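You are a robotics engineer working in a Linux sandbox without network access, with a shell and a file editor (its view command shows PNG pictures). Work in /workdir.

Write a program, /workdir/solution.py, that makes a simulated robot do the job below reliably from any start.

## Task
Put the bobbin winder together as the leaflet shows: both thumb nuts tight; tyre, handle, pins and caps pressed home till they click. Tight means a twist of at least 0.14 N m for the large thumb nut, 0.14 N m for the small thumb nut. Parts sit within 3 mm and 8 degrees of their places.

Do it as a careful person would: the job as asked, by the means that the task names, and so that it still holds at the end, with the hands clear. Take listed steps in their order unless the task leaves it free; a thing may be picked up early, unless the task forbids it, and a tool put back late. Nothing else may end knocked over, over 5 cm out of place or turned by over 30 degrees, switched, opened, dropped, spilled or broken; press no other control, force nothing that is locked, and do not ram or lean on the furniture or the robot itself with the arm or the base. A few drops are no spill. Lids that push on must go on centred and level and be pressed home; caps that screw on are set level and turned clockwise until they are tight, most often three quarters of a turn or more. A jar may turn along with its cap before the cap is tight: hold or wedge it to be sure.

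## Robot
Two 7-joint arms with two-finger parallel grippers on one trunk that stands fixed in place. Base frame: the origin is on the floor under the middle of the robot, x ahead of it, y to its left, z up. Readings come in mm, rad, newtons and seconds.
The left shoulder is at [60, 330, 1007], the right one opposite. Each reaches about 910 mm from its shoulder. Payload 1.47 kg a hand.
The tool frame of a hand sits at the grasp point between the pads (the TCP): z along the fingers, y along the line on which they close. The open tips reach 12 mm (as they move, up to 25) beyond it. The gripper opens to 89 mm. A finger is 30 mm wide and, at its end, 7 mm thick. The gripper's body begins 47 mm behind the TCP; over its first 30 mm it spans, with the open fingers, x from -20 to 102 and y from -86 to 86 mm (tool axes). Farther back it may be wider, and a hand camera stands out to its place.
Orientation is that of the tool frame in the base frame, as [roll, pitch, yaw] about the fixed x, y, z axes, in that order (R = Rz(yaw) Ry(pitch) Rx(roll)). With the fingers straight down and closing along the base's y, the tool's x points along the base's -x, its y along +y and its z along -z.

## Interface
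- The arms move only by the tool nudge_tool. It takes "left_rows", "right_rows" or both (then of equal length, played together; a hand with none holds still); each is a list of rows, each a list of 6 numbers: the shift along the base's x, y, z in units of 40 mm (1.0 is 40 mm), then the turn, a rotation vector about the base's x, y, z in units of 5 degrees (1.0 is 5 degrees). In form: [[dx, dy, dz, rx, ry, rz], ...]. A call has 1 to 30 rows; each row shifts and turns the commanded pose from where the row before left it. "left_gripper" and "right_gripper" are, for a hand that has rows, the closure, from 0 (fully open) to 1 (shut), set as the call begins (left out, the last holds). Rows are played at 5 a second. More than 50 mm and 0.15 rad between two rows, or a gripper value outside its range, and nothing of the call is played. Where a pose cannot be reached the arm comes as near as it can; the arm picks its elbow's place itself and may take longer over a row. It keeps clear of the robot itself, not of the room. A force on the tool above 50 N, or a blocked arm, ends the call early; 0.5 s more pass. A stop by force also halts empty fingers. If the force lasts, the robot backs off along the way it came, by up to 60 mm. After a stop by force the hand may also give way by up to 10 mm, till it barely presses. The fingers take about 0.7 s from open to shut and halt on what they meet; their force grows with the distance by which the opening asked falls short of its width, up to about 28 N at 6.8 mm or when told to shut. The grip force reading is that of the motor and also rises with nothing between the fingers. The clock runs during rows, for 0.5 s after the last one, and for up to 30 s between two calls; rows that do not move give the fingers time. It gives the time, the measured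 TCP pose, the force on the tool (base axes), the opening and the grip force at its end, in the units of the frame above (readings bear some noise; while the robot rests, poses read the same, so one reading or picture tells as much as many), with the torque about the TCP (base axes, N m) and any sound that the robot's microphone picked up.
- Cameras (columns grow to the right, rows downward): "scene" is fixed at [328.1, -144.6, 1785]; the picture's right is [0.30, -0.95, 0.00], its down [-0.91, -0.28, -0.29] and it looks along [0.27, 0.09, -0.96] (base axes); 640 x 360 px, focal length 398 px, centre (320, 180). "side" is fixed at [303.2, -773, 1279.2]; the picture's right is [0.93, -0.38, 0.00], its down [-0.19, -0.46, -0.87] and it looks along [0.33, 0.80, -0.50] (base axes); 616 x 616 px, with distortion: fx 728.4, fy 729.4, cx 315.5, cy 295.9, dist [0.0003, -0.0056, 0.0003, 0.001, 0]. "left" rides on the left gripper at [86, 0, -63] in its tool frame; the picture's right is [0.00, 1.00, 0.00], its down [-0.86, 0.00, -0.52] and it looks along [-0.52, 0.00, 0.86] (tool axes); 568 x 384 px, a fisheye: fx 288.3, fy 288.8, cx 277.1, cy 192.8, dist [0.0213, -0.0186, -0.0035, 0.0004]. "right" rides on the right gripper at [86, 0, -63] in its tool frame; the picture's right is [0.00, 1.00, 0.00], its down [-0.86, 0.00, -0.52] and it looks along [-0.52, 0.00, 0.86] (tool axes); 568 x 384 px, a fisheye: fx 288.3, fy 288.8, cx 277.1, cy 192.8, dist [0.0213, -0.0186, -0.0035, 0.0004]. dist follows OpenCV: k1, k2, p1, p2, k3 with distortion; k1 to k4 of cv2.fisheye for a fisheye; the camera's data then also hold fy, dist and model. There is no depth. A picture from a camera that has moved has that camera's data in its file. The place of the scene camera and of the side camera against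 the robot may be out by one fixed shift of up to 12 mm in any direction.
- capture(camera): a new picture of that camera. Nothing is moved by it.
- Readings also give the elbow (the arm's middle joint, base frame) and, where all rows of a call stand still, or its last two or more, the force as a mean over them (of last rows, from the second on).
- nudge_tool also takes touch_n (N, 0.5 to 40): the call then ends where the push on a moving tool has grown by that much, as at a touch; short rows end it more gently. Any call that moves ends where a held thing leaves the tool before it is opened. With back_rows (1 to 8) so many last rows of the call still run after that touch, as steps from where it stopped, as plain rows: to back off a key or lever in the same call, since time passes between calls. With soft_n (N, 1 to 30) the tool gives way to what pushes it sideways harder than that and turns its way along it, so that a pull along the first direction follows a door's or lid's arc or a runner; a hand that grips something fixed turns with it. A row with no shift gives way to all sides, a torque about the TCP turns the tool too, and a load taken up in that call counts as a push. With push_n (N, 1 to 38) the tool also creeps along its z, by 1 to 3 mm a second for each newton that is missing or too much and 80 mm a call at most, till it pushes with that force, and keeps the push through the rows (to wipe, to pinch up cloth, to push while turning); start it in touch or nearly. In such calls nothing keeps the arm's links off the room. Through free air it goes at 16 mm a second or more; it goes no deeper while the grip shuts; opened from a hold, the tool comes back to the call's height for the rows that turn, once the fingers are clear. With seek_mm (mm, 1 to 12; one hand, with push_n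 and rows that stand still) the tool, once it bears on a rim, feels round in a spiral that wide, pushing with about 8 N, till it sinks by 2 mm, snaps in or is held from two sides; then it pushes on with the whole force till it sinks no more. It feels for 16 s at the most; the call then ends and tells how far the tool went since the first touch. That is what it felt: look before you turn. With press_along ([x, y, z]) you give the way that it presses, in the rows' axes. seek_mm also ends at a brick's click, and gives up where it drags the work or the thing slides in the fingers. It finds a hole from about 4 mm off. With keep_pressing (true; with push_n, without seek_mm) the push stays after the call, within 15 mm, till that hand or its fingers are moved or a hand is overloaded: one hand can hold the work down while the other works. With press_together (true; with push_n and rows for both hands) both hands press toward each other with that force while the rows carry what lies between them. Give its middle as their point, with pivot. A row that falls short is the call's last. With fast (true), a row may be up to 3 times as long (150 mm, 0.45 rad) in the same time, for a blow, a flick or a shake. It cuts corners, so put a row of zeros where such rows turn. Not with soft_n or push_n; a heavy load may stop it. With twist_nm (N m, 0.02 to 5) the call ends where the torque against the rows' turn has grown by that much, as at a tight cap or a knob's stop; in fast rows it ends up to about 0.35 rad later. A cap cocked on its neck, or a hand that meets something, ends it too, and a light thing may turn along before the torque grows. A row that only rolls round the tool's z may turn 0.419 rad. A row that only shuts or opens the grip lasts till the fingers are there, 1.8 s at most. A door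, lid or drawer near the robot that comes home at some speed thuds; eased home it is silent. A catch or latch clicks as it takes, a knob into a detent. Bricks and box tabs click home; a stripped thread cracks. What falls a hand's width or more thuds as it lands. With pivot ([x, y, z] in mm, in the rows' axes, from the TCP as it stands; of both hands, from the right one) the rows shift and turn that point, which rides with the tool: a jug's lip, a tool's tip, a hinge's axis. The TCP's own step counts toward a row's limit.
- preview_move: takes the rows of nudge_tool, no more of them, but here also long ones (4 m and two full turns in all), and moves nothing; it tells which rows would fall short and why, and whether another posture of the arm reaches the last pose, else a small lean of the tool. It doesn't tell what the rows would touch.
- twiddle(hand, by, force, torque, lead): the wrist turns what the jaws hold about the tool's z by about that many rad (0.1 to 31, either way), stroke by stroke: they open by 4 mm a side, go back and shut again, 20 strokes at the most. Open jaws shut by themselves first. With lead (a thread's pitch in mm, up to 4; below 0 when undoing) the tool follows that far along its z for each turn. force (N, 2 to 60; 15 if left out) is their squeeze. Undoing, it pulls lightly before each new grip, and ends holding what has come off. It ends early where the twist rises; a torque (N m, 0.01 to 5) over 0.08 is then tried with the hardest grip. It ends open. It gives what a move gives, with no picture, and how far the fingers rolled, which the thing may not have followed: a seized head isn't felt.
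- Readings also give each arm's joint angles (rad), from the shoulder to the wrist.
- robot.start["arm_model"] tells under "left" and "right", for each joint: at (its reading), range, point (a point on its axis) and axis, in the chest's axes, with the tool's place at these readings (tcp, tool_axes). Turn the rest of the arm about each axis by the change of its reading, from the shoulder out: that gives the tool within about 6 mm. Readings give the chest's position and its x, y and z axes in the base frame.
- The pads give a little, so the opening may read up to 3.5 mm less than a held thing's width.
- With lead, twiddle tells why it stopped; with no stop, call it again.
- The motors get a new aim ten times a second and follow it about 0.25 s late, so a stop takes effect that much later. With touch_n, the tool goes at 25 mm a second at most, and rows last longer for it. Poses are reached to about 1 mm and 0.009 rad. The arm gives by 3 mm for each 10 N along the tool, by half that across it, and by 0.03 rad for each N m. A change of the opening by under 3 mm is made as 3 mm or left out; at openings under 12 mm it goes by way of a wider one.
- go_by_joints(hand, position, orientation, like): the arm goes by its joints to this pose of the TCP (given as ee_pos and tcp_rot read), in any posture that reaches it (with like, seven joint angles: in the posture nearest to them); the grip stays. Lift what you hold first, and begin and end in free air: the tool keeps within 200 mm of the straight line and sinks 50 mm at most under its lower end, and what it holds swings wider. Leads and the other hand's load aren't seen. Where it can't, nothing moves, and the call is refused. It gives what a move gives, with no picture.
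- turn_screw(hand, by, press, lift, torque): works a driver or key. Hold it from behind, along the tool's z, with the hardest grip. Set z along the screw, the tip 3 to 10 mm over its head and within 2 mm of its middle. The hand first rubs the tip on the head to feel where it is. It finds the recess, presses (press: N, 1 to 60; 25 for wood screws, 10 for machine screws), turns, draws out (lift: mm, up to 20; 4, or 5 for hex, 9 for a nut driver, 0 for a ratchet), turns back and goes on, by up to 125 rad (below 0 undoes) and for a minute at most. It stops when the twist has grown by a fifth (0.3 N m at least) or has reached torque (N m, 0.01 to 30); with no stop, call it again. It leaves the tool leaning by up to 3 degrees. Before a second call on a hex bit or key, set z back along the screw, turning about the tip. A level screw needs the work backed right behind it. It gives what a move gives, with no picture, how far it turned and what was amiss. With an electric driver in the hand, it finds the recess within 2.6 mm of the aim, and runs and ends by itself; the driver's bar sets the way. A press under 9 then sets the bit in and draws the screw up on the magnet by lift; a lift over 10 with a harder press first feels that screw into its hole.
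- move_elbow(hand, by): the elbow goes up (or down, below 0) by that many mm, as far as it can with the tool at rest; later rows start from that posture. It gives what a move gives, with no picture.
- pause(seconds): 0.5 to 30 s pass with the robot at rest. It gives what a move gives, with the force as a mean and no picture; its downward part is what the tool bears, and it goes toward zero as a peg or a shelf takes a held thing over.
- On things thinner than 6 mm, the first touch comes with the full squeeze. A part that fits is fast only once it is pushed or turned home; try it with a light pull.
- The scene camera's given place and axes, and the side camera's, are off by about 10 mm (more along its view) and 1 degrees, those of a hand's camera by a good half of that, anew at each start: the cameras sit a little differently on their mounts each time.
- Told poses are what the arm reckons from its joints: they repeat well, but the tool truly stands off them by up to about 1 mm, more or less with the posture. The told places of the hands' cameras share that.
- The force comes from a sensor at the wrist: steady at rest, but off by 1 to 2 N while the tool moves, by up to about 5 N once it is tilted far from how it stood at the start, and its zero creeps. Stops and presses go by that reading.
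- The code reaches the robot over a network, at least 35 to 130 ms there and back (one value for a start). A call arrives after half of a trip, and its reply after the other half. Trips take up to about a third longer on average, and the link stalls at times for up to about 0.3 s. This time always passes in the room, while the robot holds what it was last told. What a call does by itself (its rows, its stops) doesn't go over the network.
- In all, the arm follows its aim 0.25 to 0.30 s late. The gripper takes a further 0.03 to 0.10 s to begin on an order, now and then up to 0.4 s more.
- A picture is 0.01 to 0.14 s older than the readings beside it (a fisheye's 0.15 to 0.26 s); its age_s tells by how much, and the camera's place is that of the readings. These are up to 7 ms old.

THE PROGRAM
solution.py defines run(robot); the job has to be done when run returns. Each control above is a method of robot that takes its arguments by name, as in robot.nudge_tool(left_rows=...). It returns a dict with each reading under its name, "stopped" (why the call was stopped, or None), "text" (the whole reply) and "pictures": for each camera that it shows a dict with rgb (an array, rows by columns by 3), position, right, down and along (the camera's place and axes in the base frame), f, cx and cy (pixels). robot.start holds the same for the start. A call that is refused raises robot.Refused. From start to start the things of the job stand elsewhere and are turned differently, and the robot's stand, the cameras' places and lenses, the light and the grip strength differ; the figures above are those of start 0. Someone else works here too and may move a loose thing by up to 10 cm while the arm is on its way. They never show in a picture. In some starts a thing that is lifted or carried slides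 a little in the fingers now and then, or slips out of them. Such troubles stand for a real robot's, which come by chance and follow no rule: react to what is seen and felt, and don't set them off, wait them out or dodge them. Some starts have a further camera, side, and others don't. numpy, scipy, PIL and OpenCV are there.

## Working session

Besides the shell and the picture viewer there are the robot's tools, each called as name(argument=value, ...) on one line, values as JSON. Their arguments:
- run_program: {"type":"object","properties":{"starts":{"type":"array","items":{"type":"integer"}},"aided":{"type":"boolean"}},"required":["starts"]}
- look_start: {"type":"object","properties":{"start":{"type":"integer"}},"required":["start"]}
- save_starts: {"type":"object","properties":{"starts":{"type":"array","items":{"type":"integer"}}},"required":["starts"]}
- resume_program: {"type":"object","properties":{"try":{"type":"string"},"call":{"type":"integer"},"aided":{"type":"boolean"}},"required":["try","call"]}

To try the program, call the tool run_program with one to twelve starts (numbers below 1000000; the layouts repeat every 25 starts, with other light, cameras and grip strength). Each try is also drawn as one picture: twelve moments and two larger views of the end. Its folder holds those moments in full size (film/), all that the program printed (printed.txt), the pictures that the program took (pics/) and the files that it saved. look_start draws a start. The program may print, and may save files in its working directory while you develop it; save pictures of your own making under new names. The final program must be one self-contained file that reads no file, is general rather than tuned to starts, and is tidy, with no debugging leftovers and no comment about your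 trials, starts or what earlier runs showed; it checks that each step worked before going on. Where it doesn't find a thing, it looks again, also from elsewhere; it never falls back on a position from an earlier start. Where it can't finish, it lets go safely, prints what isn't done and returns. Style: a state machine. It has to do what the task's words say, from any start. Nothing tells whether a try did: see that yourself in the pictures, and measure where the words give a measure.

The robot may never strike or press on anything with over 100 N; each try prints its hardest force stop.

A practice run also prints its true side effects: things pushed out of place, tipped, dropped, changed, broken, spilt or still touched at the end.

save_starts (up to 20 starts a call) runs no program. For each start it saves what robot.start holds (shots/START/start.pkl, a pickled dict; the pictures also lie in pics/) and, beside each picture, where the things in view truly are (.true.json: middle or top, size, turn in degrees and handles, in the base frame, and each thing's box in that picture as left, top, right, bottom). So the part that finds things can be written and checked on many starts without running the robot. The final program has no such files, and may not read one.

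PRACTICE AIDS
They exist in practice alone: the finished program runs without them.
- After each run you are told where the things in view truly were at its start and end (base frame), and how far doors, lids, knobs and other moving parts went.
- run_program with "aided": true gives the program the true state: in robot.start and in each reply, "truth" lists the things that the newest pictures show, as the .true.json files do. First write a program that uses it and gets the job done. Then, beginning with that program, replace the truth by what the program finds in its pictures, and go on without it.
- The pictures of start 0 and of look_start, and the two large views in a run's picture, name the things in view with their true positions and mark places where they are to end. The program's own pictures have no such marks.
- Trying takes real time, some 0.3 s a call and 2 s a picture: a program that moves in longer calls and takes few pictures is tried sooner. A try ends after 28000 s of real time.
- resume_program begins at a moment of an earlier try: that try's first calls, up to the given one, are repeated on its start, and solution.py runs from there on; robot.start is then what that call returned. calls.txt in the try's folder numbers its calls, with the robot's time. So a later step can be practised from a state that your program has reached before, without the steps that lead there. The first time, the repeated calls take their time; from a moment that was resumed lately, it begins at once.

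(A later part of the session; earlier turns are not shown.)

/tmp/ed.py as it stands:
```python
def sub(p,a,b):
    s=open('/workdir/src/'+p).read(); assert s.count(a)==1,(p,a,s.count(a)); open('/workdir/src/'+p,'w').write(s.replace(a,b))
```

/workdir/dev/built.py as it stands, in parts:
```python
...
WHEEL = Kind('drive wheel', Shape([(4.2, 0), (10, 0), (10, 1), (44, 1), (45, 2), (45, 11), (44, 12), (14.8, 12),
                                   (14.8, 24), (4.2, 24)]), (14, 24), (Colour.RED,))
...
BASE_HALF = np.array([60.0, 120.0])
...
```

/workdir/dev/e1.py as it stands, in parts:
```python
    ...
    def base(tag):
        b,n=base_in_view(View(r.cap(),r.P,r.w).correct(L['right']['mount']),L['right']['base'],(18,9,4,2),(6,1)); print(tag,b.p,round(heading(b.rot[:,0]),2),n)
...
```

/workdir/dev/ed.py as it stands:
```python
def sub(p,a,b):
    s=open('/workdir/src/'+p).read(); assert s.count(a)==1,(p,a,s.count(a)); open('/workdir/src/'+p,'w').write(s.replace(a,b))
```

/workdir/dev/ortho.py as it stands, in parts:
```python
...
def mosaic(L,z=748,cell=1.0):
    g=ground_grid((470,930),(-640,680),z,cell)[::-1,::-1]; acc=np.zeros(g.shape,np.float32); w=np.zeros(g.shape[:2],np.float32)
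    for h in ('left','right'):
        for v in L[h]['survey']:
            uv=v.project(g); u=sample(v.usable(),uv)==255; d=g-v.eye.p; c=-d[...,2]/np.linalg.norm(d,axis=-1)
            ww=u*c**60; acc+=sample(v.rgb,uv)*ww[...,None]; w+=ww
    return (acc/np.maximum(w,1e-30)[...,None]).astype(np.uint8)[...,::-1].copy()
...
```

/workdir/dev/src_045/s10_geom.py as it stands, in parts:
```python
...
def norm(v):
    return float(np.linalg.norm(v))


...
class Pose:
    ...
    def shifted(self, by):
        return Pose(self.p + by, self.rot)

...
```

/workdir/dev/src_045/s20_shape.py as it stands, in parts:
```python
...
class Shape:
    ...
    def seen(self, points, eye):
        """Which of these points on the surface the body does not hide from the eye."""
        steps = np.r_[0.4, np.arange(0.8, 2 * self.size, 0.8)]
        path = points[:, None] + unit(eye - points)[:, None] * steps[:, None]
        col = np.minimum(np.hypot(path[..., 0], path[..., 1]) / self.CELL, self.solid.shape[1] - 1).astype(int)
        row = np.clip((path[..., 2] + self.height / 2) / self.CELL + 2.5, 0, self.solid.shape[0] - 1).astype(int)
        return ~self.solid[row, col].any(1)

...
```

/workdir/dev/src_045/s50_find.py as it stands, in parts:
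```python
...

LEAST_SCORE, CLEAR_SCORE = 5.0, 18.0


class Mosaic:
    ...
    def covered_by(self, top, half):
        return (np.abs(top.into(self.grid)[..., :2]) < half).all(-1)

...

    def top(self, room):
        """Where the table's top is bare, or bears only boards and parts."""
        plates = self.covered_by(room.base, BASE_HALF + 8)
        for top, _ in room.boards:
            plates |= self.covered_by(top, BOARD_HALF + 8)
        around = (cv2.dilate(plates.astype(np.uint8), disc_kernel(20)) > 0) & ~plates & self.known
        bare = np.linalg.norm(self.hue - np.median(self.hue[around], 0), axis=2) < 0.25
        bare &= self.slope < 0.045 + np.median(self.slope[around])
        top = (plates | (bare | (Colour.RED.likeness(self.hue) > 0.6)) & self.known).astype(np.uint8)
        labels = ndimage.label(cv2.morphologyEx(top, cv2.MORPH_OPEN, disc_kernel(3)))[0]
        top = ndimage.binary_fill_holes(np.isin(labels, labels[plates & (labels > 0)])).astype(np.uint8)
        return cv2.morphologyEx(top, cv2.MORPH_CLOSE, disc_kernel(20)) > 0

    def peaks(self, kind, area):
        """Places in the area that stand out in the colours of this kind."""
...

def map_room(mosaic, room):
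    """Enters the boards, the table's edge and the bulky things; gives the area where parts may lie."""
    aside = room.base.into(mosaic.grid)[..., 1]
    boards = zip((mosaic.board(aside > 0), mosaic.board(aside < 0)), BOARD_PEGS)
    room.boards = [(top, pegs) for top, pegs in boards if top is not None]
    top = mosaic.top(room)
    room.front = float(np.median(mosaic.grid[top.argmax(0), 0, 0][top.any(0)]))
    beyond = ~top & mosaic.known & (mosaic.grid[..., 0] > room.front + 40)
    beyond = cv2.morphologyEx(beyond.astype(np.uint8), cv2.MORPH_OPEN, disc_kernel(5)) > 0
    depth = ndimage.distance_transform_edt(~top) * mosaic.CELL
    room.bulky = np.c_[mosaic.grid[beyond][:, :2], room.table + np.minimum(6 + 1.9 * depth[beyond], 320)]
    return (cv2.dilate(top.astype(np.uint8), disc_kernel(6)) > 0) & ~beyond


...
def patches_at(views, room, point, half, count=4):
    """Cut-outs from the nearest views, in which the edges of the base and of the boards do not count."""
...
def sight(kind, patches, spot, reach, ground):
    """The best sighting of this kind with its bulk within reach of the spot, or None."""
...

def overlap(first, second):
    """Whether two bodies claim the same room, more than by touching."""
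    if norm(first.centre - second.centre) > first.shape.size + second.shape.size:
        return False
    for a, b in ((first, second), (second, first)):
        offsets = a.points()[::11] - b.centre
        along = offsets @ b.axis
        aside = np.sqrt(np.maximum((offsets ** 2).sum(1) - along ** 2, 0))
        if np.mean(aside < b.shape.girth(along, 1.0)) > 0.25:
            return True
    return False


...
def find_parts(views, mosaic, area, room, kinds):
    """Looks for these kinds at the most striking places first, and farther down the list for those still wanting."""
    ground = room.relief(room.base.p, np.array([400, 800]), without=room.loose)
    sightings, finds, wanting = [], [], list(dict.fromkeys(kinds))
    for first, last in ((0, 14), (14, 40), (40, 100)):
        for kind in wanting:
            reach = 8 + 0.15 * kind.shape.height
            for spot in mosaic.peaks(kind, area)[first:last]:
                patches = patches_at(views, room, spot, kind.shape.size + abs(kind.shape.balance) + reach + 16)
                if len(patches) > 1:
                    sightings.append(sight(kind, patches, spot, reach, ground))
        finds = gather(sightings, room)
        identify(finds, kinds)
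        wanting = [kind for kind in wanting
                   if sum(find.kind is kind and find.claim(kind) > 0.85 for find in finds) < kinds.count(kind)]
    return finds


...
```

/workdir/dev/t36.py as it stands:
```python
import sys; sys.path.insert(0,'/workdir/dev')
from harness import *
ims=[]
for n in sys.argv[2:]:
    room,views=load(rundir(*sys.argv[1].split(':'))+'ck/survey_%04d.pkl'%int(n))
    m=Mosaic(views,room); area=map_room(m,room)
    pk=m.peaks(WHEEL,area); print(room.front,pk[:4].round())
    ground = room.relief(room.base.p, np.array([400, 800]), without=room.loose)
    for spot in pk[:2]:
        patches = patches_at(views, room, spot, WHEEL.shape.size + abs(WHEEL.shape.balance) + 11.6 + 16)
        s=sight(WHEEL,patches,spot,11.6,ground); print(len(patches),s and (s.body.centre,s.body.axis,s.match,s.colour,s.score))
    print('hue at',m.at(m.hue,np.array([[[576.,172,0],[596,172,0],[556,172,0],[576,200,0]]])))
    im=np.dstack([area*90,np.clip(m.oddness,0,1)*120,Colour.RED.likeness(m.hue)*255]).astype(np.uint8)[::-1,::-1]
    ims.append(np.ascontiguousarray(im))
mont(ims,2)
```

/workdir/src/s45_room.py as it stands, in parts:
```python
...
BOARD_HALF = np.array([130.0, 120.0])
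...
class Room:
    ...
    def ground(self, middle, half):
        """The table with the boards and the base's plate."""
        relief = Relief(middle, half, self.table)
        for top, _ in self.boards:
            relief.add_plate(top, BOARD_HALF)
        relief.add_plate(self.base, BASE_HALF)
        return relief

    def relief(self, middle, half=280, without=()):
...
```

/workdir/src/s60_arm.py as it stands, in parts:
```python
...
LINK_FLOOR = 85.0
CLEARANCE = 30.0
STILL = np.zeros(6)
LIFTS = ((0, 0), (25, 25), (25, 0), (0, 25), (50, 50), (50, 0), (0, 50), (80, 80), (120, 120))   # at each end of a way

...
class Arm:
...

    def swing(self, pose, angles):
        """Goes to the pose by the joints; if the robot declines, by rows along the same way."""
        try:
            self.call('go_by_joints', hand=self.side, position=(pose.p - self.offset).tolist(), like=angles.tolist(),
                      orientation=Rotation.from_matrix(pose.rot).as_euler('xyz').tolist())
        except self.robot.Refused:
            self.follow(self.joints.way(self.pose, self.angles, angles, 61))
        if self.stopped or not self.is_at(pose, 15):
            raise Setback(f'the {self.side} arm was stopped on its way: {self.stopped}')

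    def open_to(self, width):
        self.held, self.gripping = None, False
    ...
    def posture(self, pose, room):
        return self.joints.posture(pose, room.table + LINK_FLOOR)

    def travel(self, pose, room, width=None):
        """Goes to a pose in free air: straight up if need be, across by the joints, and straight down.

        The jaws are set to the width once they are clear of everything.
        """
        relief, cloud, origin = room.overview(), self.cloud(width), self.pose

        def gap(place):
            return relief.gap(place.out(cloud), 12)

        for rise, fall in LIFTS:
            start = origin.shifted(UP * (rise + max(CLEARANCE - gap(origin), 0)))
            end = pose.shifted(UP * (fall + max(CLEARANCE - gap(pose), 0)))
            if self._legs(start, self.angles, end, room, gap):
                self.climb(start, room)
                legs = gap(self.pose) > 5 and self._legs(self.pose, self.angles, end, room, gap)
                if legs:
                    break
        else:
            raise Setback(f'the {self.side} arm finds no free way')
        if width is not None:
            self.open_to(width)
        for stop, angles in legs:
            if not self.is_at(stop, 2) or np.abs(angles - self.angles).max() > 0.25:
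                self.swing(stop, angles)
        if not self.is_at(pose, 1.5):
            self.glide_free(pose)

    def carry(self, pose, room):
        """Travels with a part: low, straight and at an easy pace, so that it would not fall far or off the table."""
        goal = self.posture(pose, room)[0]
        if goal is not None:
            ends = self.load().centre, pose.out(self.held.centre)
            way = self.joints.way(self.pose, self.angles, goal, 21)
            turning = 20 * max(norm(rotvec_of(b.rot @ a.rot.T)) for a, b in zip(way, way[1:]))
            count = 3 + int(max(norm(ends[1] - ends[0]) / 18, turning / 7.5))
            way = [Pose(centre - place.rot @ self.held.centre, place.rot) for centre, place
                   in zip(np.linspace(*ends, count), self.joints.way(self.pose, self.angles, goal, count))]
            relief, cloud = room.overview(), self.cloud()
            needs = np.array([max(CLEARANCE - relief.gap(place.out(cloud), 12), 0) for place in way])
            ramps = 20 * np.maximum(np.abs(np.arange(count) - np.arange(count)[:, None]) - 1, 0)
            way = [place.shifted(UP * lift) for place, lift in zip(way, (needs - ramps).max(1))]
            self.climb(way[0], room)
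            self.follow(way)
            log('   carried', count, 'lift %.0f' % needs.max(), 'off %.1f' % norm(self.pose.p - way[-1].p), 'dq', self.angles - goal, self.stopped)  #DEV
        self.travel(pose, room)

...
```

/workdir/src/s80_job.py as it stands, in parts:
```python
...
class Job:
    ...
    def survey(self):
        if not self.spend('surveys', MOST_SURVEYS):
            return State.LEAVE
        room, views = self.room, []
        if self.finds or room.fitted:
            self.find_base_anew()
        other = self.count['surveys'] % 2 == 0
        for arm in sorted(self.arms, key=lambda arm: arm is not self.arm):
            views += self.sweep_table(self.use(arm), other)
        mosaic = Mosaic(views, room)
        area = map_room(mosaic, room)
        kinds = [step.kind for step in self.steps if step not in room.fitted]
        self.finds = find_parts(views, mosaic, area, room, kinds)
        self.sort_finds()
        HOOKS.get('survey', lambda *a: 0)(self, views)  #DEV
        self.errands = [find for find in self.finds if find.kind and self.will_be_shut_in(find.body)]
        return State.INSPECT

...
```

View /tmp/a.png

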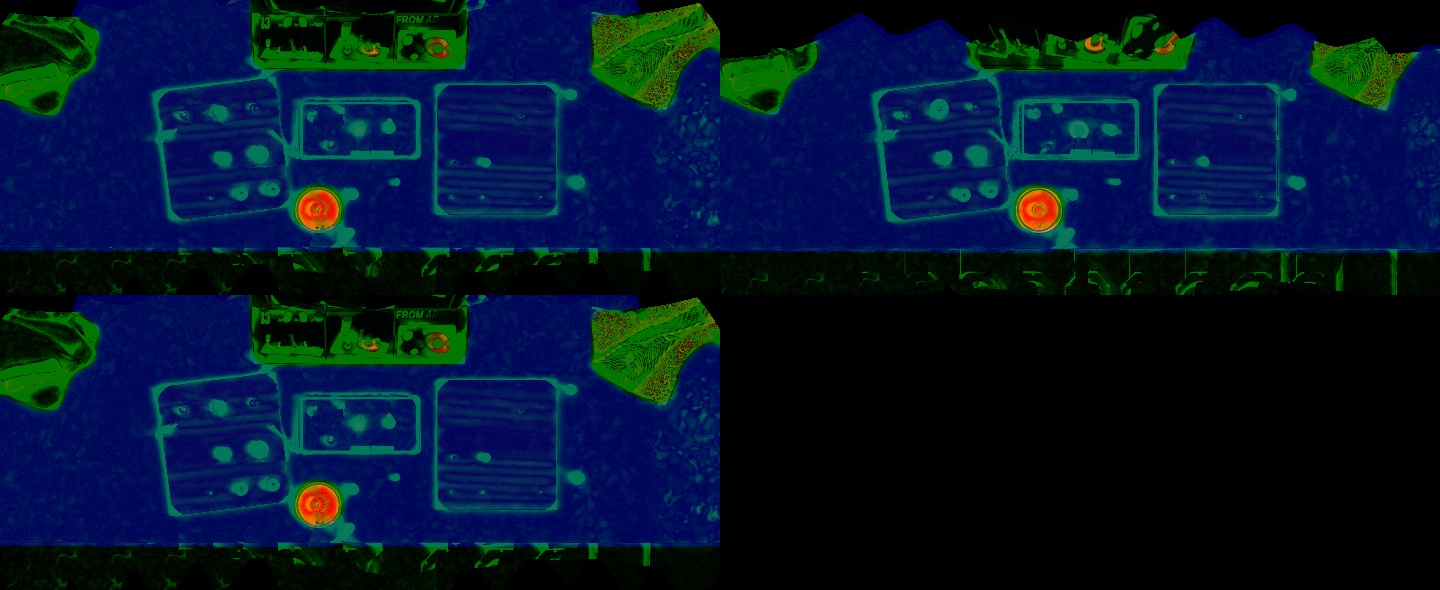

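```bash
cd /workdir && cat > /tmp/e.py <<'EOF'
import sys; sys.path.insert(0,'/workdir/dev')
from ed import sub
sub('s50_find.py','''    def top(self, room):
        """Where the table's top is bare, or bears only boards and parts."""
        plates = self.covered_by(room.base, BASE_HALF + 8)
        for top, _ in room.boards:
            plates |= self.covered_by(top, BOARD_HALF + 8)
''','''    def top(self, room, parts):
        """Where the table's top is bare, or bears only boards, small things and these parts."""
        plates = self.covered_by(room.base, BASE_HALF + 8)
        for top, _ in room.boards:
            plates |= self.covered_by(top, BOARD_HALF + 8)
        for body in parts:
            plates |= np.linalg.norm((self.grid - body.centre)[..., :2], axis=2) < body.shape.radius + 14
''')
sub('s50_find.py','''def map_room(mosaic, room):''','''def map_room(views, mosaic, room):''')
sub('s50_find.py','''    top = mosaic.top(room)
''','''    ground = room.ground(room.base.p, TABLE_HALF)
    wheels = [sight_at(WHEEL, spot, views, room, ground) for spot in mosaic.peaks(WHEEL, mosaic.known)[:4]]
    top = mosaic.top(room, [seen.body for seen in wheels if seen and seen.score > CLEAR_SCORE])
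''')
sub('s50_find.py','''LEAST_SCORE, CLEAR_SCORE = 5.0, 18.0
''','''LEAST_SCORE, CLEAR_SCORE = 5.0, 18.0
TABLE_HALF = np.array([400, 800])   # how far from the base things are looked for
''')
sub('s50_find.py','''def overlap(first, second):''','''def sight_at(kind, spot, views, room, ground):
    """The best sighting of this kind at a place that stands out in the mosaic, or None."""
    reach = 8 + 0.15 * kind.shape.height
    patches = patches_at(views, room, spot, kind.shape.size + abs(kind.shape.balance) + reach + 16)
    return sight(kind, patches, spot, reach, ground) if len(patches) > 1 else None


def overlap(first, second):''')
sub('s50_find.py','''    ground = room.relief(room.base.p, np.array([400, 800]), without=room.loose)
''','''    ground = room.relief(room.base.p, TABLE_HALF, without=room.loose)
''')
sub('s50_find.py','''        for kind in wanting:
            reach = 8 + 0.15 * kind.shape.height
            for spot in mosaic.peaks(kind, area)[first:last]:
                patches = patches_at(views, room, spot, kind.shape.size + abs(kind.shape.balance) + reach + 16)
                if len(patches) > 1:
                    sightings.append(sight(kind, patches, spot, reach, ground))
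''','''        sightings += [sight_at(kind, spot, views, room, ground)
                      for kind in wanting for spot in mosaic.peaks(kind, area)[first:last]]
''')
sub('s80_job.py','map_room(mosaic, room)','map_room(views, mosaic, room)')
EOF
python /tmp/e.py; sed -i 's/map_room(m,room)/map_room(views,m,room)/' dev/*.py; grep -l "map_room" dev/*.py; python dev/t36.py 52:46 473 568 647; cat dev/build.py; cat dev/whole.py
```

```text
dev/built.py
dev/built_045.py
dev/t10.py
dev/t36.py
dev/t7.py
dev/t8.py
dev/t9.py
505.86105884175333 [[578. 173. 748.]
 [676. 353. 748.]
 [778. 319. 748.]]
4 (array([576.73, 171.61, 751.56]), array([-0.,  0.,  1.]), 0.5150876033324681, 0.5920260441200761, 110.0731882319632)
4 None
hue at [[[0.29 0.11]
  [1.2  0.03]
  [1.2  0.04]
  [0.96 0.02]]]
503.86105884175333 [[576. 171. 748.]
 [780. 369. 748.]
 [680. 355. 748.]
 [612. 311. 748.]]
4 (array([576.41, 170.58, 751.6 ]), array([-0., -0.,  1.]), 0.5417110406276603, 0.6780536900110481, 125.08211547893231)
4 None
hue at [[[0.97 0.05]
  [1.   0.04]
  [1.05 0.04]
  [1.03 0.02]]]
505.86105884175333 [[578. 173. 748.]
 [676. 355. 748.]]
4 (array([576.59, 171.68, 751.82]), array([-0., -0.,  1.]), 0.5494882744122799, 0.593854079411277, 126.44868790653928)
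4 None
hue at [[[0.37 0.18]
  [1.2  0.04]
  [1.2  0.03]
  [0.98 0.03]]]
import glob,re,ast,sys
out=[open('/workdir/src/head.txt').read()]
for f in sorted(glob.glob('/workdir/src/s*.py')):
    L=[l for l in open(f).read().split('\n') if not re.match(r'from s\d\d_\w+ import',l) and not l.rstrip().endswith('#DEV')]
    out.append('\n'.join(L).strip('\n')+'\n')
text=out[0].rstrip('\n')+'\n\n'+'\n\n'.join(out[1:])
text=re.sub(r'\n{4,}','\n\n\n',text)
dest=sys.argv[1] if len(sys.argv)>1 else '/workdir/dev/built.py'
open(dest,'w').write(text)
tree=ast.parse(text)
used=[n.id for n in ast.walk(tree) if isinstance(n,ast.Name) and isinstance(n.ctx,ast.Load)]+[n.attr for n in ast.walk(tree) if isinstance(n,ast.Attribute) and isinstance(n.ctx,ast.Load)]
defs=[n.name for n in ast.walk(tree) if isinstance(n,(ast.FunctionDef,ast.ClassDef))]+[n.id for n in ast.walk(tree) if isinstance(n,ast.Name) and isinstance(n.ctx,ast.Store)]+[n.attr for n in ast.walk(tree) if isinstance(n,ast.Attribute) and isinstance(n.ctx,ast.Store)]
defs+=[a.asname or a.name for n in ast.walk(tree) if isinstance(n,(ast.Import,ast.ImportFrom)) for a in n.names]
print('unused:',sorted(set(defs)-set(used)))
import builtins
args={a.arg for n in ast.walk(tree) if isinstance(n,ast.arguments) for a in n.args+n.kwonlyargs+[x for x in (n.vararg,n.kwarg) if x]}|{n.name for n in ast.walk(tree) if isinstance(n,ast.ExceptHandler)}
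print('undefined:',sorted({n.id for n in ast.walk(tree) if isinstance(n,ast.Name)}-set(defs)-args-set(dir(builtins))))
for fn in ast.walk(tree):
    if isinstance(fn,ast.FunctionDef):
        loads={n.id for n in ast.walk(fn) if isinstance(n,ast.Name) and isinstance(n.ctx,ast.Load)}
        st={n.id for n in ast.walk(fn) if isinstance(n,ast.Name) and isinstance(n.ctx,ast.Store)}|{a.arg for a in fn.args.args}
        if st-loads-{'_','self'}: print('unused local',fn.name,st-loads-{'_','self'})
L=text.split('\n'); print(len(L),'lines; long:',sum(len(l)>120 for l in L))
import sys; sys.path.insert(0,'/workdir/dev')
from harness import play
def run(robot): play(robot)
```

```bash
cd /workdir && cat src/s70_plan.py
```

```text
from s60_arm import *
# ----------------------------------------------------------------------------
# Choosing a grip
# ----------------------------------------------------------------------------

LEANS = np.r_[0:61:5, 70:151:10]
DEPTHS = (-2.5, -1.5, -0.5, 0.5, 1.5, 2.25, 3, 3.75, 4.5, 6, 8, 11)
SPIN_STEP = 7.5
SPIN_ROTS = spin(np.radians(np.arange(0, 360, SPIN_STEP)), 2)
HOVER = 45.0
PRESS_START = 4.0
TIP_GAP = 0.6
TIP_EDGE = 14.0     # where a leaning finger tip bears, from its middle


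@dataclass(eq=False)
class Grip:
    """The tool's pose in a part's own frame."""

    tool: Pose
    width: float
    cost: float = 0.0
    gaps: tuple = ((4.0, 0.0), (2.5, 1.0))  # room beside each open jaw, and what it costs to have so little

    @cached_property
    def attitude(self):
        return tuple(self.tool.rot[2].round(3))

    @property
    def endwise(self):
        return abs(self.tool.rot[2, 1]) > 0.5


def covered(ends):
    """The length and the middle of what lies on the pad of a stretch (two points, across the pad and from its tip)."""
    low, high = 0.0, 1.0
    for a, b, least, most in zip(ends[0], ends[1], (3 - PAD_HALF, 0.5), (PAD_HALF - 3, PAD_LENGTH - 8)):
        first, second = sorted((bound - a) / (b - a + 1e-9) for bound in (least, most))
        low, high = max(low, first), min(high, second)
    return max(high - low, 0) * norm(ends[1] - ends[0]), ends[0] + (low + high) / 2 * (ends[1] - ends[0])


def side_grips(kind):
    """The ways in which the pads can lie on the sides of a part; the dearest ones pinch it short of its middle."""
    shape, grips = kind.shape, []
    band = np.array(kind.band) - shape.height / 2
    radius = np.hypot(*shape.skin[:, :2].T)
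    width = 2 * radius[(shape.skin[:, 2] > band[0] + 0.05) & (shape.skin[:, 2] < band[1] - 0.05)].max()
    proud = shape.skin[np.abs(shape.skin[:, 1]) > width / 2 + 0.4][::3]
    tip = tip_reach(width)
    for lean, aside, depth in itertools.product(np.unique(np.r_[LEANS, -LEANS]), range(-16, 17, 4), DEPTHS):
        rot = hand_frame(0, lean)
        tool = Pose(UP * band.mean() - rot @ [aside, 0, tip - depth], rot)
        others = tool.into(proud)
        if np.any((np.abs(others[:, 0]) < PAD_HALF + 1.5) & (others[:, 2] < tip + 1.5)):
            continue
        for short, cost in ((0.0, 0.0), (0.16 * width, 4.0))[:1 + (60 <= abs(lean) <= 130)]:
            ends = tool.into(band[:, None] * UP - short * np.sign(lean) * level(0))
            hold, middle = covered(np.c_[ends[:, 0], tip - ends[:, 2]])
            if hold >= min(2.0, 0.7 * np.ptp(band)):
                cost += 4 * max(1 - hold / min(np.ptp(band), 12), 0) ** 2
                cost += (middle[0] / 16) ** 2 + (middle[0] / 11) ** 4 + 4 * np.exp(-middle[1] / 2.0)
                grips.append(Grip(tool, width, cost))
                break
    return grips


def end_grips(shape):
    """Grips on the two ends of a part that lies on its side, for where the fingers cannot get beside it."""
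    face = min(shape.corners[side * shape.corners[:, 1] > shape.height / 2 - 0.1, 0].max() for side in (1, -1))
    grips = []
    for roll, aside, depth in itertools.product((90, -90), range(-12, 13, 3), DEPTHS):
        rot, cover = hand_frame(0, 90, roll), face + min(depth, TIP_EDGE - abs(aside))
        if cover >= 3:
            tool = Pose(-rot @ [aside, 0, tip_reach(shape.height) - depth], rot)
            grips.append(Grip(tool, shape.height, 5 + (aside / 11) ** 4 + 3 * np.exp(3 - cover)))
    return grips


@cache
def grips_of(kind):
    return side_grips(kind) + end_grips(kind.shape)


@cache
def presses_of(kind):
    """Poses with the lower edge of the finger tips a little above the middle of the face that takes the push."""
    height, width = kind.push_face
    point = UP * (height - kind.shape.height / 2 + PRESS_START)
    frames = [(lean, hand_frame(0, lean)) for lean in range(-40, 41, 5)]
    return [Grip(Pose(point - rot @ [-TIP_EDGE * np.sign(lean), 0, tip_reach(width)], rot), width, gaps=((0.0, 0.0),))
            for lean, rot in frames]


@dataclass(eq=False)
class Stance:
    """A pose of the tool at a body, how wide the jaws may open there, and how far round the body it may be turned."""

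    arm: Arm
    body: Body
    grip: Grip
    pose: Pose
    opening: float
    cost: float
    sweep: float = 0.0


class Stances:
    """All ways to set an arm's hand round any of some bodies: a row for each grip, a column for each body and spin.

    `costs` begins as an estimate that is never too high; `settle` brings an entry nearer to its true cost.
    """

    TIP_KEYS = np.array([[x, y, 0] for x in (-PAD_HALF, 0, PAD_HALF) for y in (0, 9.5)])
    HAND_KEYS = np.r_[box_corners((101,), (-20, 20), (-71,)), box_corners((-26,), (-52, 0, 52), (-47,)),
                      [[-59, 0, -84]]]

    def __init__(self, arm, room, relief, bodies, grips, extras):
        self.arm, self.room, self.relief, self.bodies, self.grips = arm, room, relief, bodies, grips
        self.frames = np.concatenate([np.array([*across(body.axis), body.axis]).T @ SPIN_ROTS for body in bodies])
        self.centres = np.repeat([body.centre for body in bodies], len(SPIN_ROTS), 0)
        self.grip_costs = np.array([grip.cost for grip in grips])
        attitudes = {}
        self.groups = np.array([attitudes.setdefault(grip.attitude, len(attitudes)) for grip in grips])
        self.costs = np.full((len(grips), len(self.frames)), np.inf, np.float32)
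        for group in attitudes.values():
            self._estimate(np.flatnonzero(self.groups == group))
        self.costs += extras
        self.reached, self.settled, self.own = set(), {}, {}

    def _estimate(self, rows):
        """Costs for the grips of one attitude, from the tool's tilt, the arm's stretch and a few points of the hand."""
        grip, joints = self.grips[rows[0]], self.arm.joints
        rots = self.frames @ grip.tool.rot
        cols = np.flatnonzero((rots[:, 2, 2] < -cosd(62)) & (np.abs(rots[:, 2, 1]) < 0.6)
                              & (joints.stretch(self.centres + self.frames @ grip.tool.p, rots) < joints.SPAN + 25))
        rots = rots[cols]
        tools = [self.grips[row].tool.p for row in rows]
        places = self.centres[cols] + np.einsum('cij,gj->gci', self.frames[cols], tools)
        stretch = np.maximum(*(joints.stretch(places + UP * up, rots) for up in (0, HOVER)))
        keys = self.TIP_KEYS + [0, grip.width / 2, tip_reach(grip.width)]
        keys = np.r_[keys, keys * [1, -1, 1], self.HAND_KEYS] @ rots.transpose(0, 2, 1)
        free = self.relief.gap(places.astype(np.float32)[:, :, None] + keys.astype(np.float32), 1) > TIP_GAP
        costs = (np.degrees(np.arccos(np.minimum(-rots[:, 2, 2], 1))) / 35) ** 2 + (rots[:, 2, 1] / 0.25) ** 2
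        costs = costs + (np.maximum(stretch - joints.SPAN + 25, 0) / 18) ** 2
        self.costs[np.ix_(rows, cols)] = np.where(free & (stretch < joints.SPAN), costs, np.inf)

    def settle(self, row, col):
        grip, body = self.grips[row], self.bodies[col // len(SPIN_ROTS)]
        pose = Pose(self.centres[col], self.frames[col]) @ grip.tool
        if (grip.attitude, col) not in self.reached:
            self.reached.add((grip.attitude, col))
            strain = max(self.arm.posture(pose.shifted(UP * up), self.room)[1] for up in (0, HOVER + 20))
            self.costs[self.groups == self.groups[row], col] += 0.4 * strain
        else:
            opening, cost = self._fit_hand(pose, grip, body)
            self.costs[row, col] += cost
            self.settled[row, col] = Stance(self.arm, body, grip, pose, opening, float(self.costs[row, col]))

    def best(self, row, limit=np.inf):
        """The cheapest stance with this grip, or None."""
        while self.costs[row].min() < limit:
            col = int(self.costs[row].argmin())
            if (row, col) in self.settled:
                return self.settled[row, col]
            self.settle(row, col)
        return None

    def best_sweep(self, steps):
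        """The cheapest stance from which the hand can turn clockwise by so many steps, or None."""
        spans = (np.arange(len(SPIN_ROTS))[:, None] - np.arange(steps + 1)) % len(SPIN_ROTS)
        totals = self.costs[:, spans].max(2) + self.grip_costs[:, None]
        while np.isfinite(totals.min()):
            row, start = np.unravel_index(totals.argmin(), totals.shape)
            cols = spans[start]
            open_cols = [col for col in cols if (row, col) not in self.settled]
            if not open_cols:
                opening = min(self.settled[row, col].opening for col in cols)
                return replace(self.settled[row, start], opening=opening, cost=totals[row, start],
                               sweep=steps * SPIN_STEP)
            self.settle(row, max(open_cols, key=lambda col: self.costs[row, col]))
            totals[row] = self.costs[row, spans].max(1) + self.grip_costs[row]
        return None

    def _fit_hand(self, pose, grip, body):
        """The best opening for coming straight down round the body, and a cost for how tight that is."""
        if body not in self.own:
            self.own[body] = Relief(body.centre, 150, 0).add_points(body.points())
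        own, relief = self.own[body], self.relief
        shut = pose.out(hand_points(grip.width)[0])
        for gap, cost in grip.gaps:
            fingers, rest = (pose.out(points) for points in hand_points(grip.width + 2 * gap))
            swept = np.r_[fingers, shut]
            if (relief.gap(swept, 1) > TIP_GAP and relief.gap(rest, 6) > 4
                    and own.gap(fingers, 1) > 0.5 and own.gap(rest, 3) > 2):
                cost += 1.5 * (relief.gap(swept, 2) < TIP_GAP) + 0.8 * (relief.gap(swept, 4) < TIP_GAP)
                cost += 0.4 * (relief.gap(swept, 1) < 1.4) + 1.0 * (relief.gap(rest, 12) < 9)
                return grip.width + 2 * gap, cost
        return grip.width, np.inf


@dataclass(eq=False)
class Carry:
    """A plan to take a body and set it down elsewhere, with the same grip."""

    take: Stance
    put: Stance
    cost: float


def best_carry(takes, puts, limit):
    """A grip that serves at both ends and costs little, or None; the longer the search, the less choosy it gets."""
    bounds = takes.grip_costs + takes.costs.min(1) + (puts.costs.min(1) if puts else 0)
    best = None
    for count, row in enumerate(np.argsort(bounds)):
        if bounds[row] + 0.015 * count >= limit:
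            break
        spare = limit - takes.grip_costs[row]
        take = takes.best(row, spare - (puts.costs[row].min() if puts else 0))
        put = take and (puts.best(row, spare - take.cost) if puts else replace(take, cost=0))
        if put:
            limit = takes.grip_costs[row] + take.cost + put.cost
            best = Carry(take, put, limit)
    return best


def cheapest(plans):
    return min((plan for plan in plans if plan), key=lambda plan: plan.cost, default=None)


# ----------------------------------------------------------------------------
# Planning the moves
# ----------------------------------------------------------------------------


def layings(kind, spot, tilts, step=30):
    """The part on this spot, at these tilts and in all headings."""
    axes = [level(yaw) * sind(tilt) + UP * cosd(tilt)
            for tilt in tilts for yaw in range(0, 360 if 0 < tilt < 180 else 1, step)]
    return [Body(kind.shape, spot + UP * kind.shape.depth(axis), axis, kind) for axis in axes]


def standings(kind, spot):
    """Poses on this spot from which the part comes to stand when it is let go, each with a cost."""
    bodies = layings(kind, spot, [0, min(0.55 * kind.shape.tipping, 35)], 45)
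    return {body: 0.0 if body is bodies[0] else 3.0 for body in bodies}


def topplings(kind, spot):
    """Poses on or just over this spot from which an overturned part comes to lie on its side, each with a cost."""
    side = min(kind.shape.rests, key=lambda tilt: abs(tilt - 90))
    return {replace(body, centre=body.centre + UP * drop): short / 5 + drop / 2 for short in (0, 5, 10)
            for body in layings(kind, spot, [side + short], 45) for drop in (0, 2.5, 5)}


class Planner:
    """Plans for one body in the room as it is now. After misses some noise in the costs makes it try other ways."""

    FAIR, WORST = 8.0, 24.0     # costs of a carry
    AIM = unit([-0.36, 0.0, 0.93])

    def __init__(self, arms, room, body, misses=0):
        self.arms, self.room, self.body = arms, room, body
        random = np.random.default_rng(misses)
        self.noise = lambda *size: random.uniform(0, min(0.8 * misses, 2.5), size)

    def stances(self, options, grips=None, without=()):
        """For each arm, the stances round any of these bodies (a dict that gives a cost for each)."""
        bodies, grips = list(options), grips or grips_of(self.body.kind)
        relief = self.room.relief(bodies[0].centre, without=[self.body, *without])
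        extras = np.repeat(list(options.values()), len(SPIN_ROTS))
        extras = extras + self.noise(len(extras)) + self.noise(len(grips), 1)
        return [Stances(arm, self.room, relief, bodies, grips, extras) for arm in self.arms]

    def takes(self, body, without=()):
        both_ways = body.kind.reversible and body.axis[2] < 0.5
        return self.stances(dict.fromkeys([body, replace(body, axis=-body.axis)][:1 + both_ways], 0), without=without)

    def carry(self, takes, puts, limit=WORST):
        best = None
        for take, put in sorted(zip(takes, puts), key=lambda pair: pair[0].costs.min()):
            best = best_carry(take, put, best.cost if best else limit) or best
        return best

    def grasp_cost(self, without=()):
        """What it costs just to get hold of the body."""
        plan = self.carry(self.takes(self.body, without), [None] * len(self.arms))
        return plan.cost if plan else self.WORST

    def free_spots(self):
        """Level places on the table or on a board with room all round, the handiest first."""
        room = self.room
        relief = room.relief(room.base.p - [100, 0, 0], np.array([200, 450]), [self.body])
        grid = ground_grid(*zip(relief.corner, relief.corner + relief.heights.shape), 0, 1)
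        grid[..., 2] = relief.heights
        rough = cv2.morphologyEx(relief.heights, cv2.MORPH_GRADIENT, disc_kernel(1)) > 0.5
        rough |= (relief.heights > room.table + BOARD_THICK + 0.5) | (grid[..., 0] < room.front + 25)
        spare = ndimage.distance_transform_edt(np.pad(~rough, 1))[1:-1, 1:-1] - self.body.shape.size
        costs = np.maximum(35 - spare, 0) / 8 + np.abs(grid[..., 0] - room.front - 100) / 60
        costs += np.abs(grid[..., 1] - room.base.p[1]) / 250
        costs[spare < 6] = np.inf
        for _ in range(3):
            if np.isfinite(costs.min()):
                spot = grid[np.unravel_index(costs.argmin(), costs.shape)]
                costs[np.linalg.norm(grid - spot, axis=2) < 90] = np.inf
                yield spot

    def first_carry(self, goal):
        """The carry to the goal, or else to a place on the table from which the part gets there better; or None.

        A part that can stand is stood up first, since only then its axis is known well enough.
        """
        body, takes = self.body, self.takes(self.body)
        if not self.carry(takes, [None] * len(takes)):
            return None
        if angle(body.axis, UP) > 135:
            plans = (self.carry(takes, self.stances(topplings(body.kind, spot))) for spot in self.free_spots())
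            return next(filter(None, plans), None) or self.aside()
        stand_up = body.shape.rests[0] == 0 and angle(body.axis, UP) > 4
        puts = None if stand_up else self.stances({goal: 0})
        direct = puts and self.carry(takes, puts, self.FAIR)
        if direct:
            return direct
        for spot in self.free_spots():
            aims = self.stances(standings(body.kind, spot)) if stand_up else puts
            direct = self.carry(takes, aims)
            if direct and direct.cost < self.FAIR + 2 * stand_up:
                return direct
            plan = self._by_way_of(spot, takes, aims, direct.cost - 2 if direct else self.WORST) or direct
            if plan:
                return plan
        return self.carry(takes, self.stances({goal: 0})) or self.aside()

    def _by_way_of(self, spot, takes, aims, limit):
        """The first of two carries that lead to the aims by way of the spot, each cheaper than the limit."""
        stops = layings(self.body.kind, spot, [tilt for tilt in self.body.shape.rests if tilt < 135])
        onward = {stop: self.carry(self.takes(stop), aims, min(limit, 14)) for stop in stops}
        least = min((plan.cost for plan in onward.values() if plan), default=None)
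        if least is None:
            return None
        stops = {stop: plan.cost - least for stop, plan in onward.items() if plan and plan.cost < least + 2.5}
        return self.carry(takes, self.stances(stops), limit)

    def restings(self, spot, drops=(0,)):
        """Poses in which the part may be left on this spot; the nearer to upright and to the ground, the cheaper."""
        return {replace(body, centre=body.centre + UP * drop): angle(body.axis, UP) / 25 + drop
                for body in layings(self.body.kind, spot, self.body.shape.rests, 45) for drop in drops}

    def aside(self):
        """A carry that only takes the part to a free spot, or None."""
        takes = self.takes(self.body)
        plans = (self.carry(takes, self.stances(self.restings(spot)), self.WORST + 8) for spot in self.free_spots())
        return next(filter(None, plans), None)

    def turn_over(self):
        """A carry that leaves the part on its edge, tipped so that it falls onto its other face; or None."""
        takes = self.stances({replace(self.body, axis=-self.body.axis): 0})
        for spot in self.free_spots():
            bodies = layings(self.body.kind, spot, range(60, 91, 5))
            tipped = {body: (angle(body.axis, UP) - 60) / 4 for body in bodies}
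            plan = self.carry(takes, self.stances(tipped), self.WORST + 8)
            if plan:
                return plan
        return None

    def put_down(self, arm):
        """A stance that sets the body, as the arm holds it, on a free spot; or None."""
        held = arm.held
        grips = [Grip(Pose(held.centre, np.array([*across(held.axis), held.axis]).T).inverse(), arm.width)]
        plans = (self.stances(self.restings(spot, (0, 2, 5)), grips)[self.arms.index(arm)].best(0)
                 for spot in self.free_spots())
        return next(filter(None, plans), None)

    def _coaxial(self):
        return [other for other in self.room.mounted() if norm((other.centre - self.body.centre)[:2]) < 2]

    def press(self):
        """A stance for pressing on the body with the finger tips, or None."""
        options = self.stances({self.body: 0}, presses_of(self.body.kind), self._coaxial())
        return cheapest(stances.best(row) for stances in options for row in range(len(stances.grips)))

    def sweep(self, wanted):
        """A stance from which the body can be turned clockwise, as far as wanted if that can be; or None."""
        above = [other for other in self._coaxial() if other.centre[2] > self.body.centre[2]]
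        grips = [grip for grip in grips_of(self.body.kind) if grip.tool.rot[2, 2] < -cosd(36) and grip.cost < 3]
        options, steps = self.stances({self.body: 0}, grips, above), int(np.ceil(wanted / SPIN_STEP))
        plans = [stances.best_sweep(count) for stances in options for count in {min(steps, n) for n in (14, 10, 6, 3)}]
        return cheapest(plan and replace(plan, cost=plan.cost - plan.sweep / 15) for plan in plans)

    def viewpoints(self, arm):
        """Two poses from which the arm's camera sees the body closely, aslant, and from different sides."""
        body, room = self.body, self.room
        relief, others = room.relief(body.centre), room.relief(body.centre, without=[body, *self._coaxial()])
        cloud, options = np.concatenate(hand_points(0))[::3], []
        for aside, lean, roll in itertools.product(range(-60, 61, 30), (5, 20, 35, 50), range(-140, 141, 70)):
            rot = hand_frame(arm.joints.azimuth(body.centre) + aside, lean, roll)
            pose, sight = aimed(body.centre, rot, 135 + 0.7 * body.shape.size, self.AIM), rot @ self.AIM
            lift = max(18 - relief.gap(pose.out(cloud), 8), 0)
            pose = pose.shifted(-sight * lift / max(abs(sight[2]), 0.3))
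            if lift < 60 and relief.gap(pose.out(cloud), 8) > 12:
                hidden = others.gap(body.centre - sight * np.arange(body.shape.radius + 4, 120.0)[:, None], 3) < 0
                cost = 0.4 * arm.posture(pose, room)[1] + ((angle(sight, -UP) - 40) / 14) ** 2 + lift / 15 + 3 * hidden
                options.append((cost + abs(roll) / 140 + self.noise(), pose, sight))
        options = [option for option in options if np.isfinite(option[0])]
        pairs = [(a[0] + b[0] + (max(60 - angle(a[2], b[2]), 0) / 12) ** 2, a[1], b[1])
                 for a, b in itertools.combinations(options, 2)]
        return list(min(pairs, key=lambda pair: pair[0])[1:]) if pairs else []
```

```bash
cd /workdir && cat > /tmp/e.py <<'EOF'
import sys; sys.path.insert(0,'/workdir/dev')
from ed import sub
sub('s60_arm.py','''CLEARANCE = 30.0
''','''CLEARANCE = 30.0
STRIDE = 0.8    # rad: the most that a joint turns in one go, since the tool may sag on a longer swing
''')
sub('s60_arm.py','''    def swing(self, pose, angles):
        """Goes to the pose by the joints; if the robot declines, by rows along the same way."""
        try:
''','''    def swing(self, pose, angles):
        """Goes to the pose by the joints, stride by stride."""
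        count = 2 + int(np.abs(angles - self.angles).max() / STRIDE)
        stops = self.joints.way(self.pose, self.angles, angles, count)[1:-1] + [pose]
        for stop, like in zip(stops, np.linspace(self.angles, angles, count)[1:]):
            self._stride(stop, like)

    def _stride(self, pose, angles):
        """One move by the joints; if the robot declines, by rows along the same way."""
        try:
''')
sub('s60_arm.py','''        for rise, fall in LIFTS:
            start = origin.shifted(UP * (rise + max(CLEARANCE - gap(origin), 0)))
            end = pose.shifted(UP * (fall + max(CLEARANCE - gap(pose), 0)))
''','''        goal = self.posture(pose, room)[0]
        wide = goal is not None and np.abs(goal - self.angles).max() > STRIDE
        for clearance, (rise, fall) in itertools.product([2 * CLEARANCE] * wide + [CLEARANCE], LIFTS):
            start = origin.shifted(UP * (rise + max(clearance - gap(origin), 0)))
            end = pose.shifted(UP * (fall + max(clearance - gap(pose), 0)))
''')
EOF
python /tmp/e.py; python - <<'EOF'
import numpy as np
w = np.abs(np.array([1.0,2])).max()>0.8
print([60]*w+[30], np.__version__)
EOF
grep -n -B8 -A6 "not seen where" runs/052_start47/out.txt | cut -c1-200; cat src/s35_base.py
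```

```text
148-    #430 tcp [ 0.5  0.7 47.1] F [ 1.8 -1.1 15.2] w 22.4  
149-    #431 tcp [ 0.5  0.9 46.7] F [ 1.1 -0.6 19.3] w 22.8  
150-    #432 tcp [ 0.4  1.  46.5] F [ 0.4 -1.3 24. ] w 23.2  
151-    #433 tcp [ 0.5  1.1 46.3] F [ 0.2 -1.5 28.7] w 23.6  
152-    #434 tcp [ 0.6  1.  45.6] F [ 3.  -0.1 29.8] w 23.6  heard: snap
153-    #435 tcp [ 0.2  0.1 47.1] F [ 0.4 -1.2  0.2] w 22.0  stopped in row 6 (right hand): the held thing left the tool
154-VERIFY #436 rubber tyre t=620 cpu=95
155-    #438 tcp [  0.    0.8 108.5] F [ 0.5 -1.2 -0.1] w 0.0  
156:Setback in VERIFY: the base was not seen where it had been
157-RECOVER #453 rubber tyre t=640 cpu=96
158-VERIFY #454 rubber tyre t=643 cpu=97
159-   base 89 [687.6  -60.29 756.17] -0.22
160-   on post [(0.2, 0, 0.42, 0.4), (0.2, 0, 0.42, 0.4)]
161-Fitted: rubber tyre
162-INSPECT #461 drive wheel t=651 cpu=97
from s30_view import *
# ----------------------------------------------------------------------------
# The winder's base: its gold line tells where a camera is
# ----------------------------------------------------------------------------

BASE_HALF = np.array([60.0, 120.0])
BASE_THICK = 16.0
LINE_HALF = np.array([53.8, 113.73])


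def gold_line():
    """Points along the straight stretches of the line, and their tangents, in the frame of the base's top."""
    points, tangents = [], []
    for axis, count in ((0, 22), (1, 46)):
        along = np.eye(3)[axis]
        for side in (1, -1):
            spots = np.linspace(-1, 1, count)[:, None] * (LINE_HALF[axis] - 9) * along
            points.append(spots + side * LINE_HALF[1 - axis] * np.eye(3)[1 - axis])
            tangents.append(np.tile(along, (count, 1)))
    return np.concatenate(points), np.concatenate(tangents)


LINE_POINTS, LINE_TANGENTS = gold_line()


def disc_kernel(radius):
    return cv2.getStructuringElement(cv2.MORPH_ELLIPSE, (2 * int(radius) + 1,) * 2)


def goldness(rgb):
    tone = np.log(rgb.astype(np.float32) + 25)
    return tone[..., 0] + tone[..., 1] - 1.5 * tone[..., 2]


def ground_grid(x_range, y_range, z, cell):
    """Points of a level grid; rows run along x, columns along y."""
    x, y = np.arange(*x_range, cell), np.arange(*y_range, cell)
    return np.stack(np.broadcast_arrays(x[:, None], y[None, :], float(z)), -1)


def trace_line(view, base, reach, eye=None):
    """Finds the line near where it is expected: which points were found, their pixel places and normals."""
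    points = base.out(LINE_POINTS)
    uv = view.project(points, eye)
    along = unit(view.project(points + LINE_TANGENTS @ base.rot.T, eye) - uv)
    normals = np.c_[-along[:, 1], along[:, 0]]
    steps = np.arange(-reach - 4, reach + 4.1, 0.5)
    lines = uv[:, None] + normals[:, None] * steps[:, None]
    gold = goldness(view.rgb)
    value = sum(sample(gold, lines + shift * along[:, None]) for shift in (-2, 0, 2)) / 3
    value = ndimage.gaussian_filter1d(value, 1.5, axis=1)
    ridge = value[:, 8:-8] - np.maximum(value[:, :-16], value[:, 16:])
    rows, peak = np.arange(len(uv)), ridge.argmax(1) + 8
    before, here, after = (value[rows, peak + k] for k in (-1, 0, 1))
    fine = np.clip(0.5 * (before - after) / np.minimum(before - 2 * here + after, -1e-9), -1, 1)
    found = uv + normals * (steps[peak] + 0.5 * fine)[:, None]
    good = (ridge.max(1) > 0.13) & (sample(view.usable(), found[None])[0] == 255)
    return good, found[good], normals[good]


def line_misses(view, base, eye, traced):
    good, found, normals = traced
    return ((view.project(base.out(LINE_POINTS[good]), eye) - found) * normals).sum(1)


def base_in_view(view, base, reaches=(9, 4, 2), sure=(1.5, 0.25)):
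    """The base's pose as this one view sees it, and on how many points of the line that rests."""
    shift, pivot = np.zeros(6), view.eye.p

    def moved(x):
        return base.turned(turn(x[3:]), pivot).shifted(x[:3])

    misses = np.zeros(0)
    for reach in reaches:
        traced = trace_line(view, moved(shift), reach)
        softness = 0.1 * reach
        shift = least_squares(lambda x: np.r_[line_misses(view, moved(x), view.eye, traced) / softness,
                                              x / np.repeat(sure, 3)], shift, loss='cauchy', max_nfev=12).x
        misses = line_misses(view, moved(shift), view.eye, traced)
    return moved(shift), int((np.abs(misses) < 0.4).sum())


def base_guesses(view, z):
    """The likeliest poses of the base's top at this height, by how well the line stands out there."""
    cell, middle = 3.0, 45
    x, y, _ = view.eye.p
    grid = ground_grid((x - 380, x + 380), (y - 450, y + 450), z, cell)
    uv = view.project(grid)
    gold = cv2.GaussianBlur(goldness(view.rgb), (0, 0), 0.7)
    ridge = cv2.morphologyEx(gold, cv2.MORPH_TOPHAT, np.ones((7, 7), np.uint8))
    ridge = cv2.dilate(ridge * (cv2.erode(view.usable(), disc_kernel(4)) > 0), np.ones((3, 3), np.uint8))
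    votes = cv2.GaussianBlur(np.clip(sample(ridge, uv) - 0.1, 0, 0.12), (0, 0), 1.0)
    guesses = []
    for yaw in range(-90, 90, 2):
        masks = np.zeros((2, 2 * middle + 1, 2 * middle + 1), np.float32)
        for mask, size, thickness in ((masks[0], 1.0, 1), (masks[1], 0.85, -1)):
            outline = (rectangle(size * LINE_HALF) @ turn([0, 0, yaw]).T)[:, 1::-1] / cell + middle
            cv2.drawContours(mask, [np.round(outline).astype(np.int32)], 0, 1.0, thickness)
            mask /= mask.sum()
        score = cv2.filter2D(votes, -1, masks[0] - masks[1], borderType=cv2.BORDER_CONSTANT)
        spot = np.unravel_index(score.argmax(), score.shape)
        guesses.append((score[spot], Pose(grid[spot], turn([0, 0, yaw]))))
    return [pose for _, pose in sorted(guesses, key=lambda guess: -guess[0])[:4]]


def levelled(base, spot=(0, 0, 0)):
    """The level pose that has this spot of the base in the same place."""
    rot = turn([0, 0, heading(base.rot[:, 0])])
    return Pose(base.out(spot) - rot @ spot, rot)


def search_base(view, heights):
    """The base's pose from one view that shows most of it, or None; it may be half a turn off."""
    for z in heights:
        fits = [base_in_view(view, guess, (8, 5, 3, 2), (8.0, 0.6)) for guess in base_guesses(view, z)]
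        base, count = max(fits, key=lambda fit: fit[1])
        if count > 0.5 * len(LINE_POINTS):
            return levelled(base)
    return None


def faced(base, views):
    """The base's pose, turned by half a turn if the posts and sockets are seen that way round."""
    def evidence(pose):
        centres = {spot: pose.out([*spot, shape.height / 2]) for spot, shape in FIXTURES.items()}
        return sum(refine(FIXTURES[spot], [Patch(view, centre, 35) for view in views], Fit(centre, UP),
                          spread=(1, 1, 1), lean=0.5).evidence for spot, centre in centres.items())

    return max(base, base.turned(turn([0, 0, 180]), base.p), key=evidence)


def calibrate(views, base, height=None):
    """The camera's seat on its hand and the base's pose, from views in which the line is seen from many sides.

    The views alone tell the base's height poorly, so it may be given as it was felt.
    """
    def unpack(x):
        return Pose(x[:3], turn(x[3:6])), Pose(x[6:9], turn([0, 0, x[9]]))

    x = np.r_[np.zeros(6), base.p, heading(base.rot[:, 0])]
    for reach in (22, 12, 6, 4):
        seat, base = unpack(x)
        traced = [trace_line(view, base, reach, view.told @ seat) for view in views]

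        def misses(y):
            seat, base = unpack(y)
            lines = [line_misses(view, base, view.told @ seat, line) for view, line in zip(views, traced)]
            return np.r_[np.concatenate(lines) / max(0.15 * reach, 0.8), y[:3] / 6, y[3:6] / 0.7]

        x = least_squares(misses, x, loss='cauchy', max_nfev=15).x
    base = unpack(x)[1]
    seen = [base_in_view(view.correct(x[:6]), base, (4, 2, 2), (4, 1.5)) for view in views]
    pairs = [(view, pose.inverse() @ view.eye) for view, (pose, count) in zip(views, seen) if count > 45]

    def gaps(y):
        seat, base = unpack(y)
        rows = [y[:3] / 6, y[3:6] / 0.7, [0 if height is None else (y[8] - height) / 0.1]]
        for view, eye in pairs:
            told, true = view.told @ seat, base @ eye
            rows += [(told.p - true.p) / 0.4, rotvec_of(told.rot @ true.rot.T) / 0.1]
        return np.concatenate(rows)

    answer = least_squares(gaps, x, loss='soft_l1', f_scale=2.0)
    trusted = len(pairs) >= 4 and np.median(np.abs(answer.fun)) < 1.6
    return answer.x[:6], unpack(answer.x)[1], trusted


def colour_cast(views, base):
    """The hue in which these views show the black of the base."""
    points = base.out(ground_grid((-45, 45), (-105, 105), 0, 5).reshape(-1, 3))
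    pixels = [sample(view.rgb, view.project(points)[None])[0][view.shows(points)] for view in views]
    return hue_of(np.median(np.concatenate(pixels), 0))Traceback (most recent call last):
  File "<stdin>", line 3, in <module>
TypeError: can't multiply sequence by non-int of type 'numpy.bool'
```

```bash
cd /workdir && cat > /tmp/e.py <<'EOF'
import sys; sys.path.insert(0,'/workdir/dev')
from ed import sub
sub('s60_arm.py','''itertools.product([2 * CLEARANCE] * wide + [CLEARANCE], LIFTS):''','''itertools.product([2 * CLEARANCE, CLEARANCE] if wide else [CLEARANCE], LIFTS):''')
EOF
python /tmp/e.py; python dev/build.py; cp dev/whole.py solution.py; df -h /workdir | tail -1; du -sh runs
```

```text
unused: ['_', '__init__', '__matmul__', 'inspect', 'leave', 'pick', 'recover', 'screw', 'set_down', 'survey', 'turn_wheel', 'verify']
undefined: []
2758 lines; long: 0
/dev/vda        252G   14G   68G  18% /
13G	runs
```

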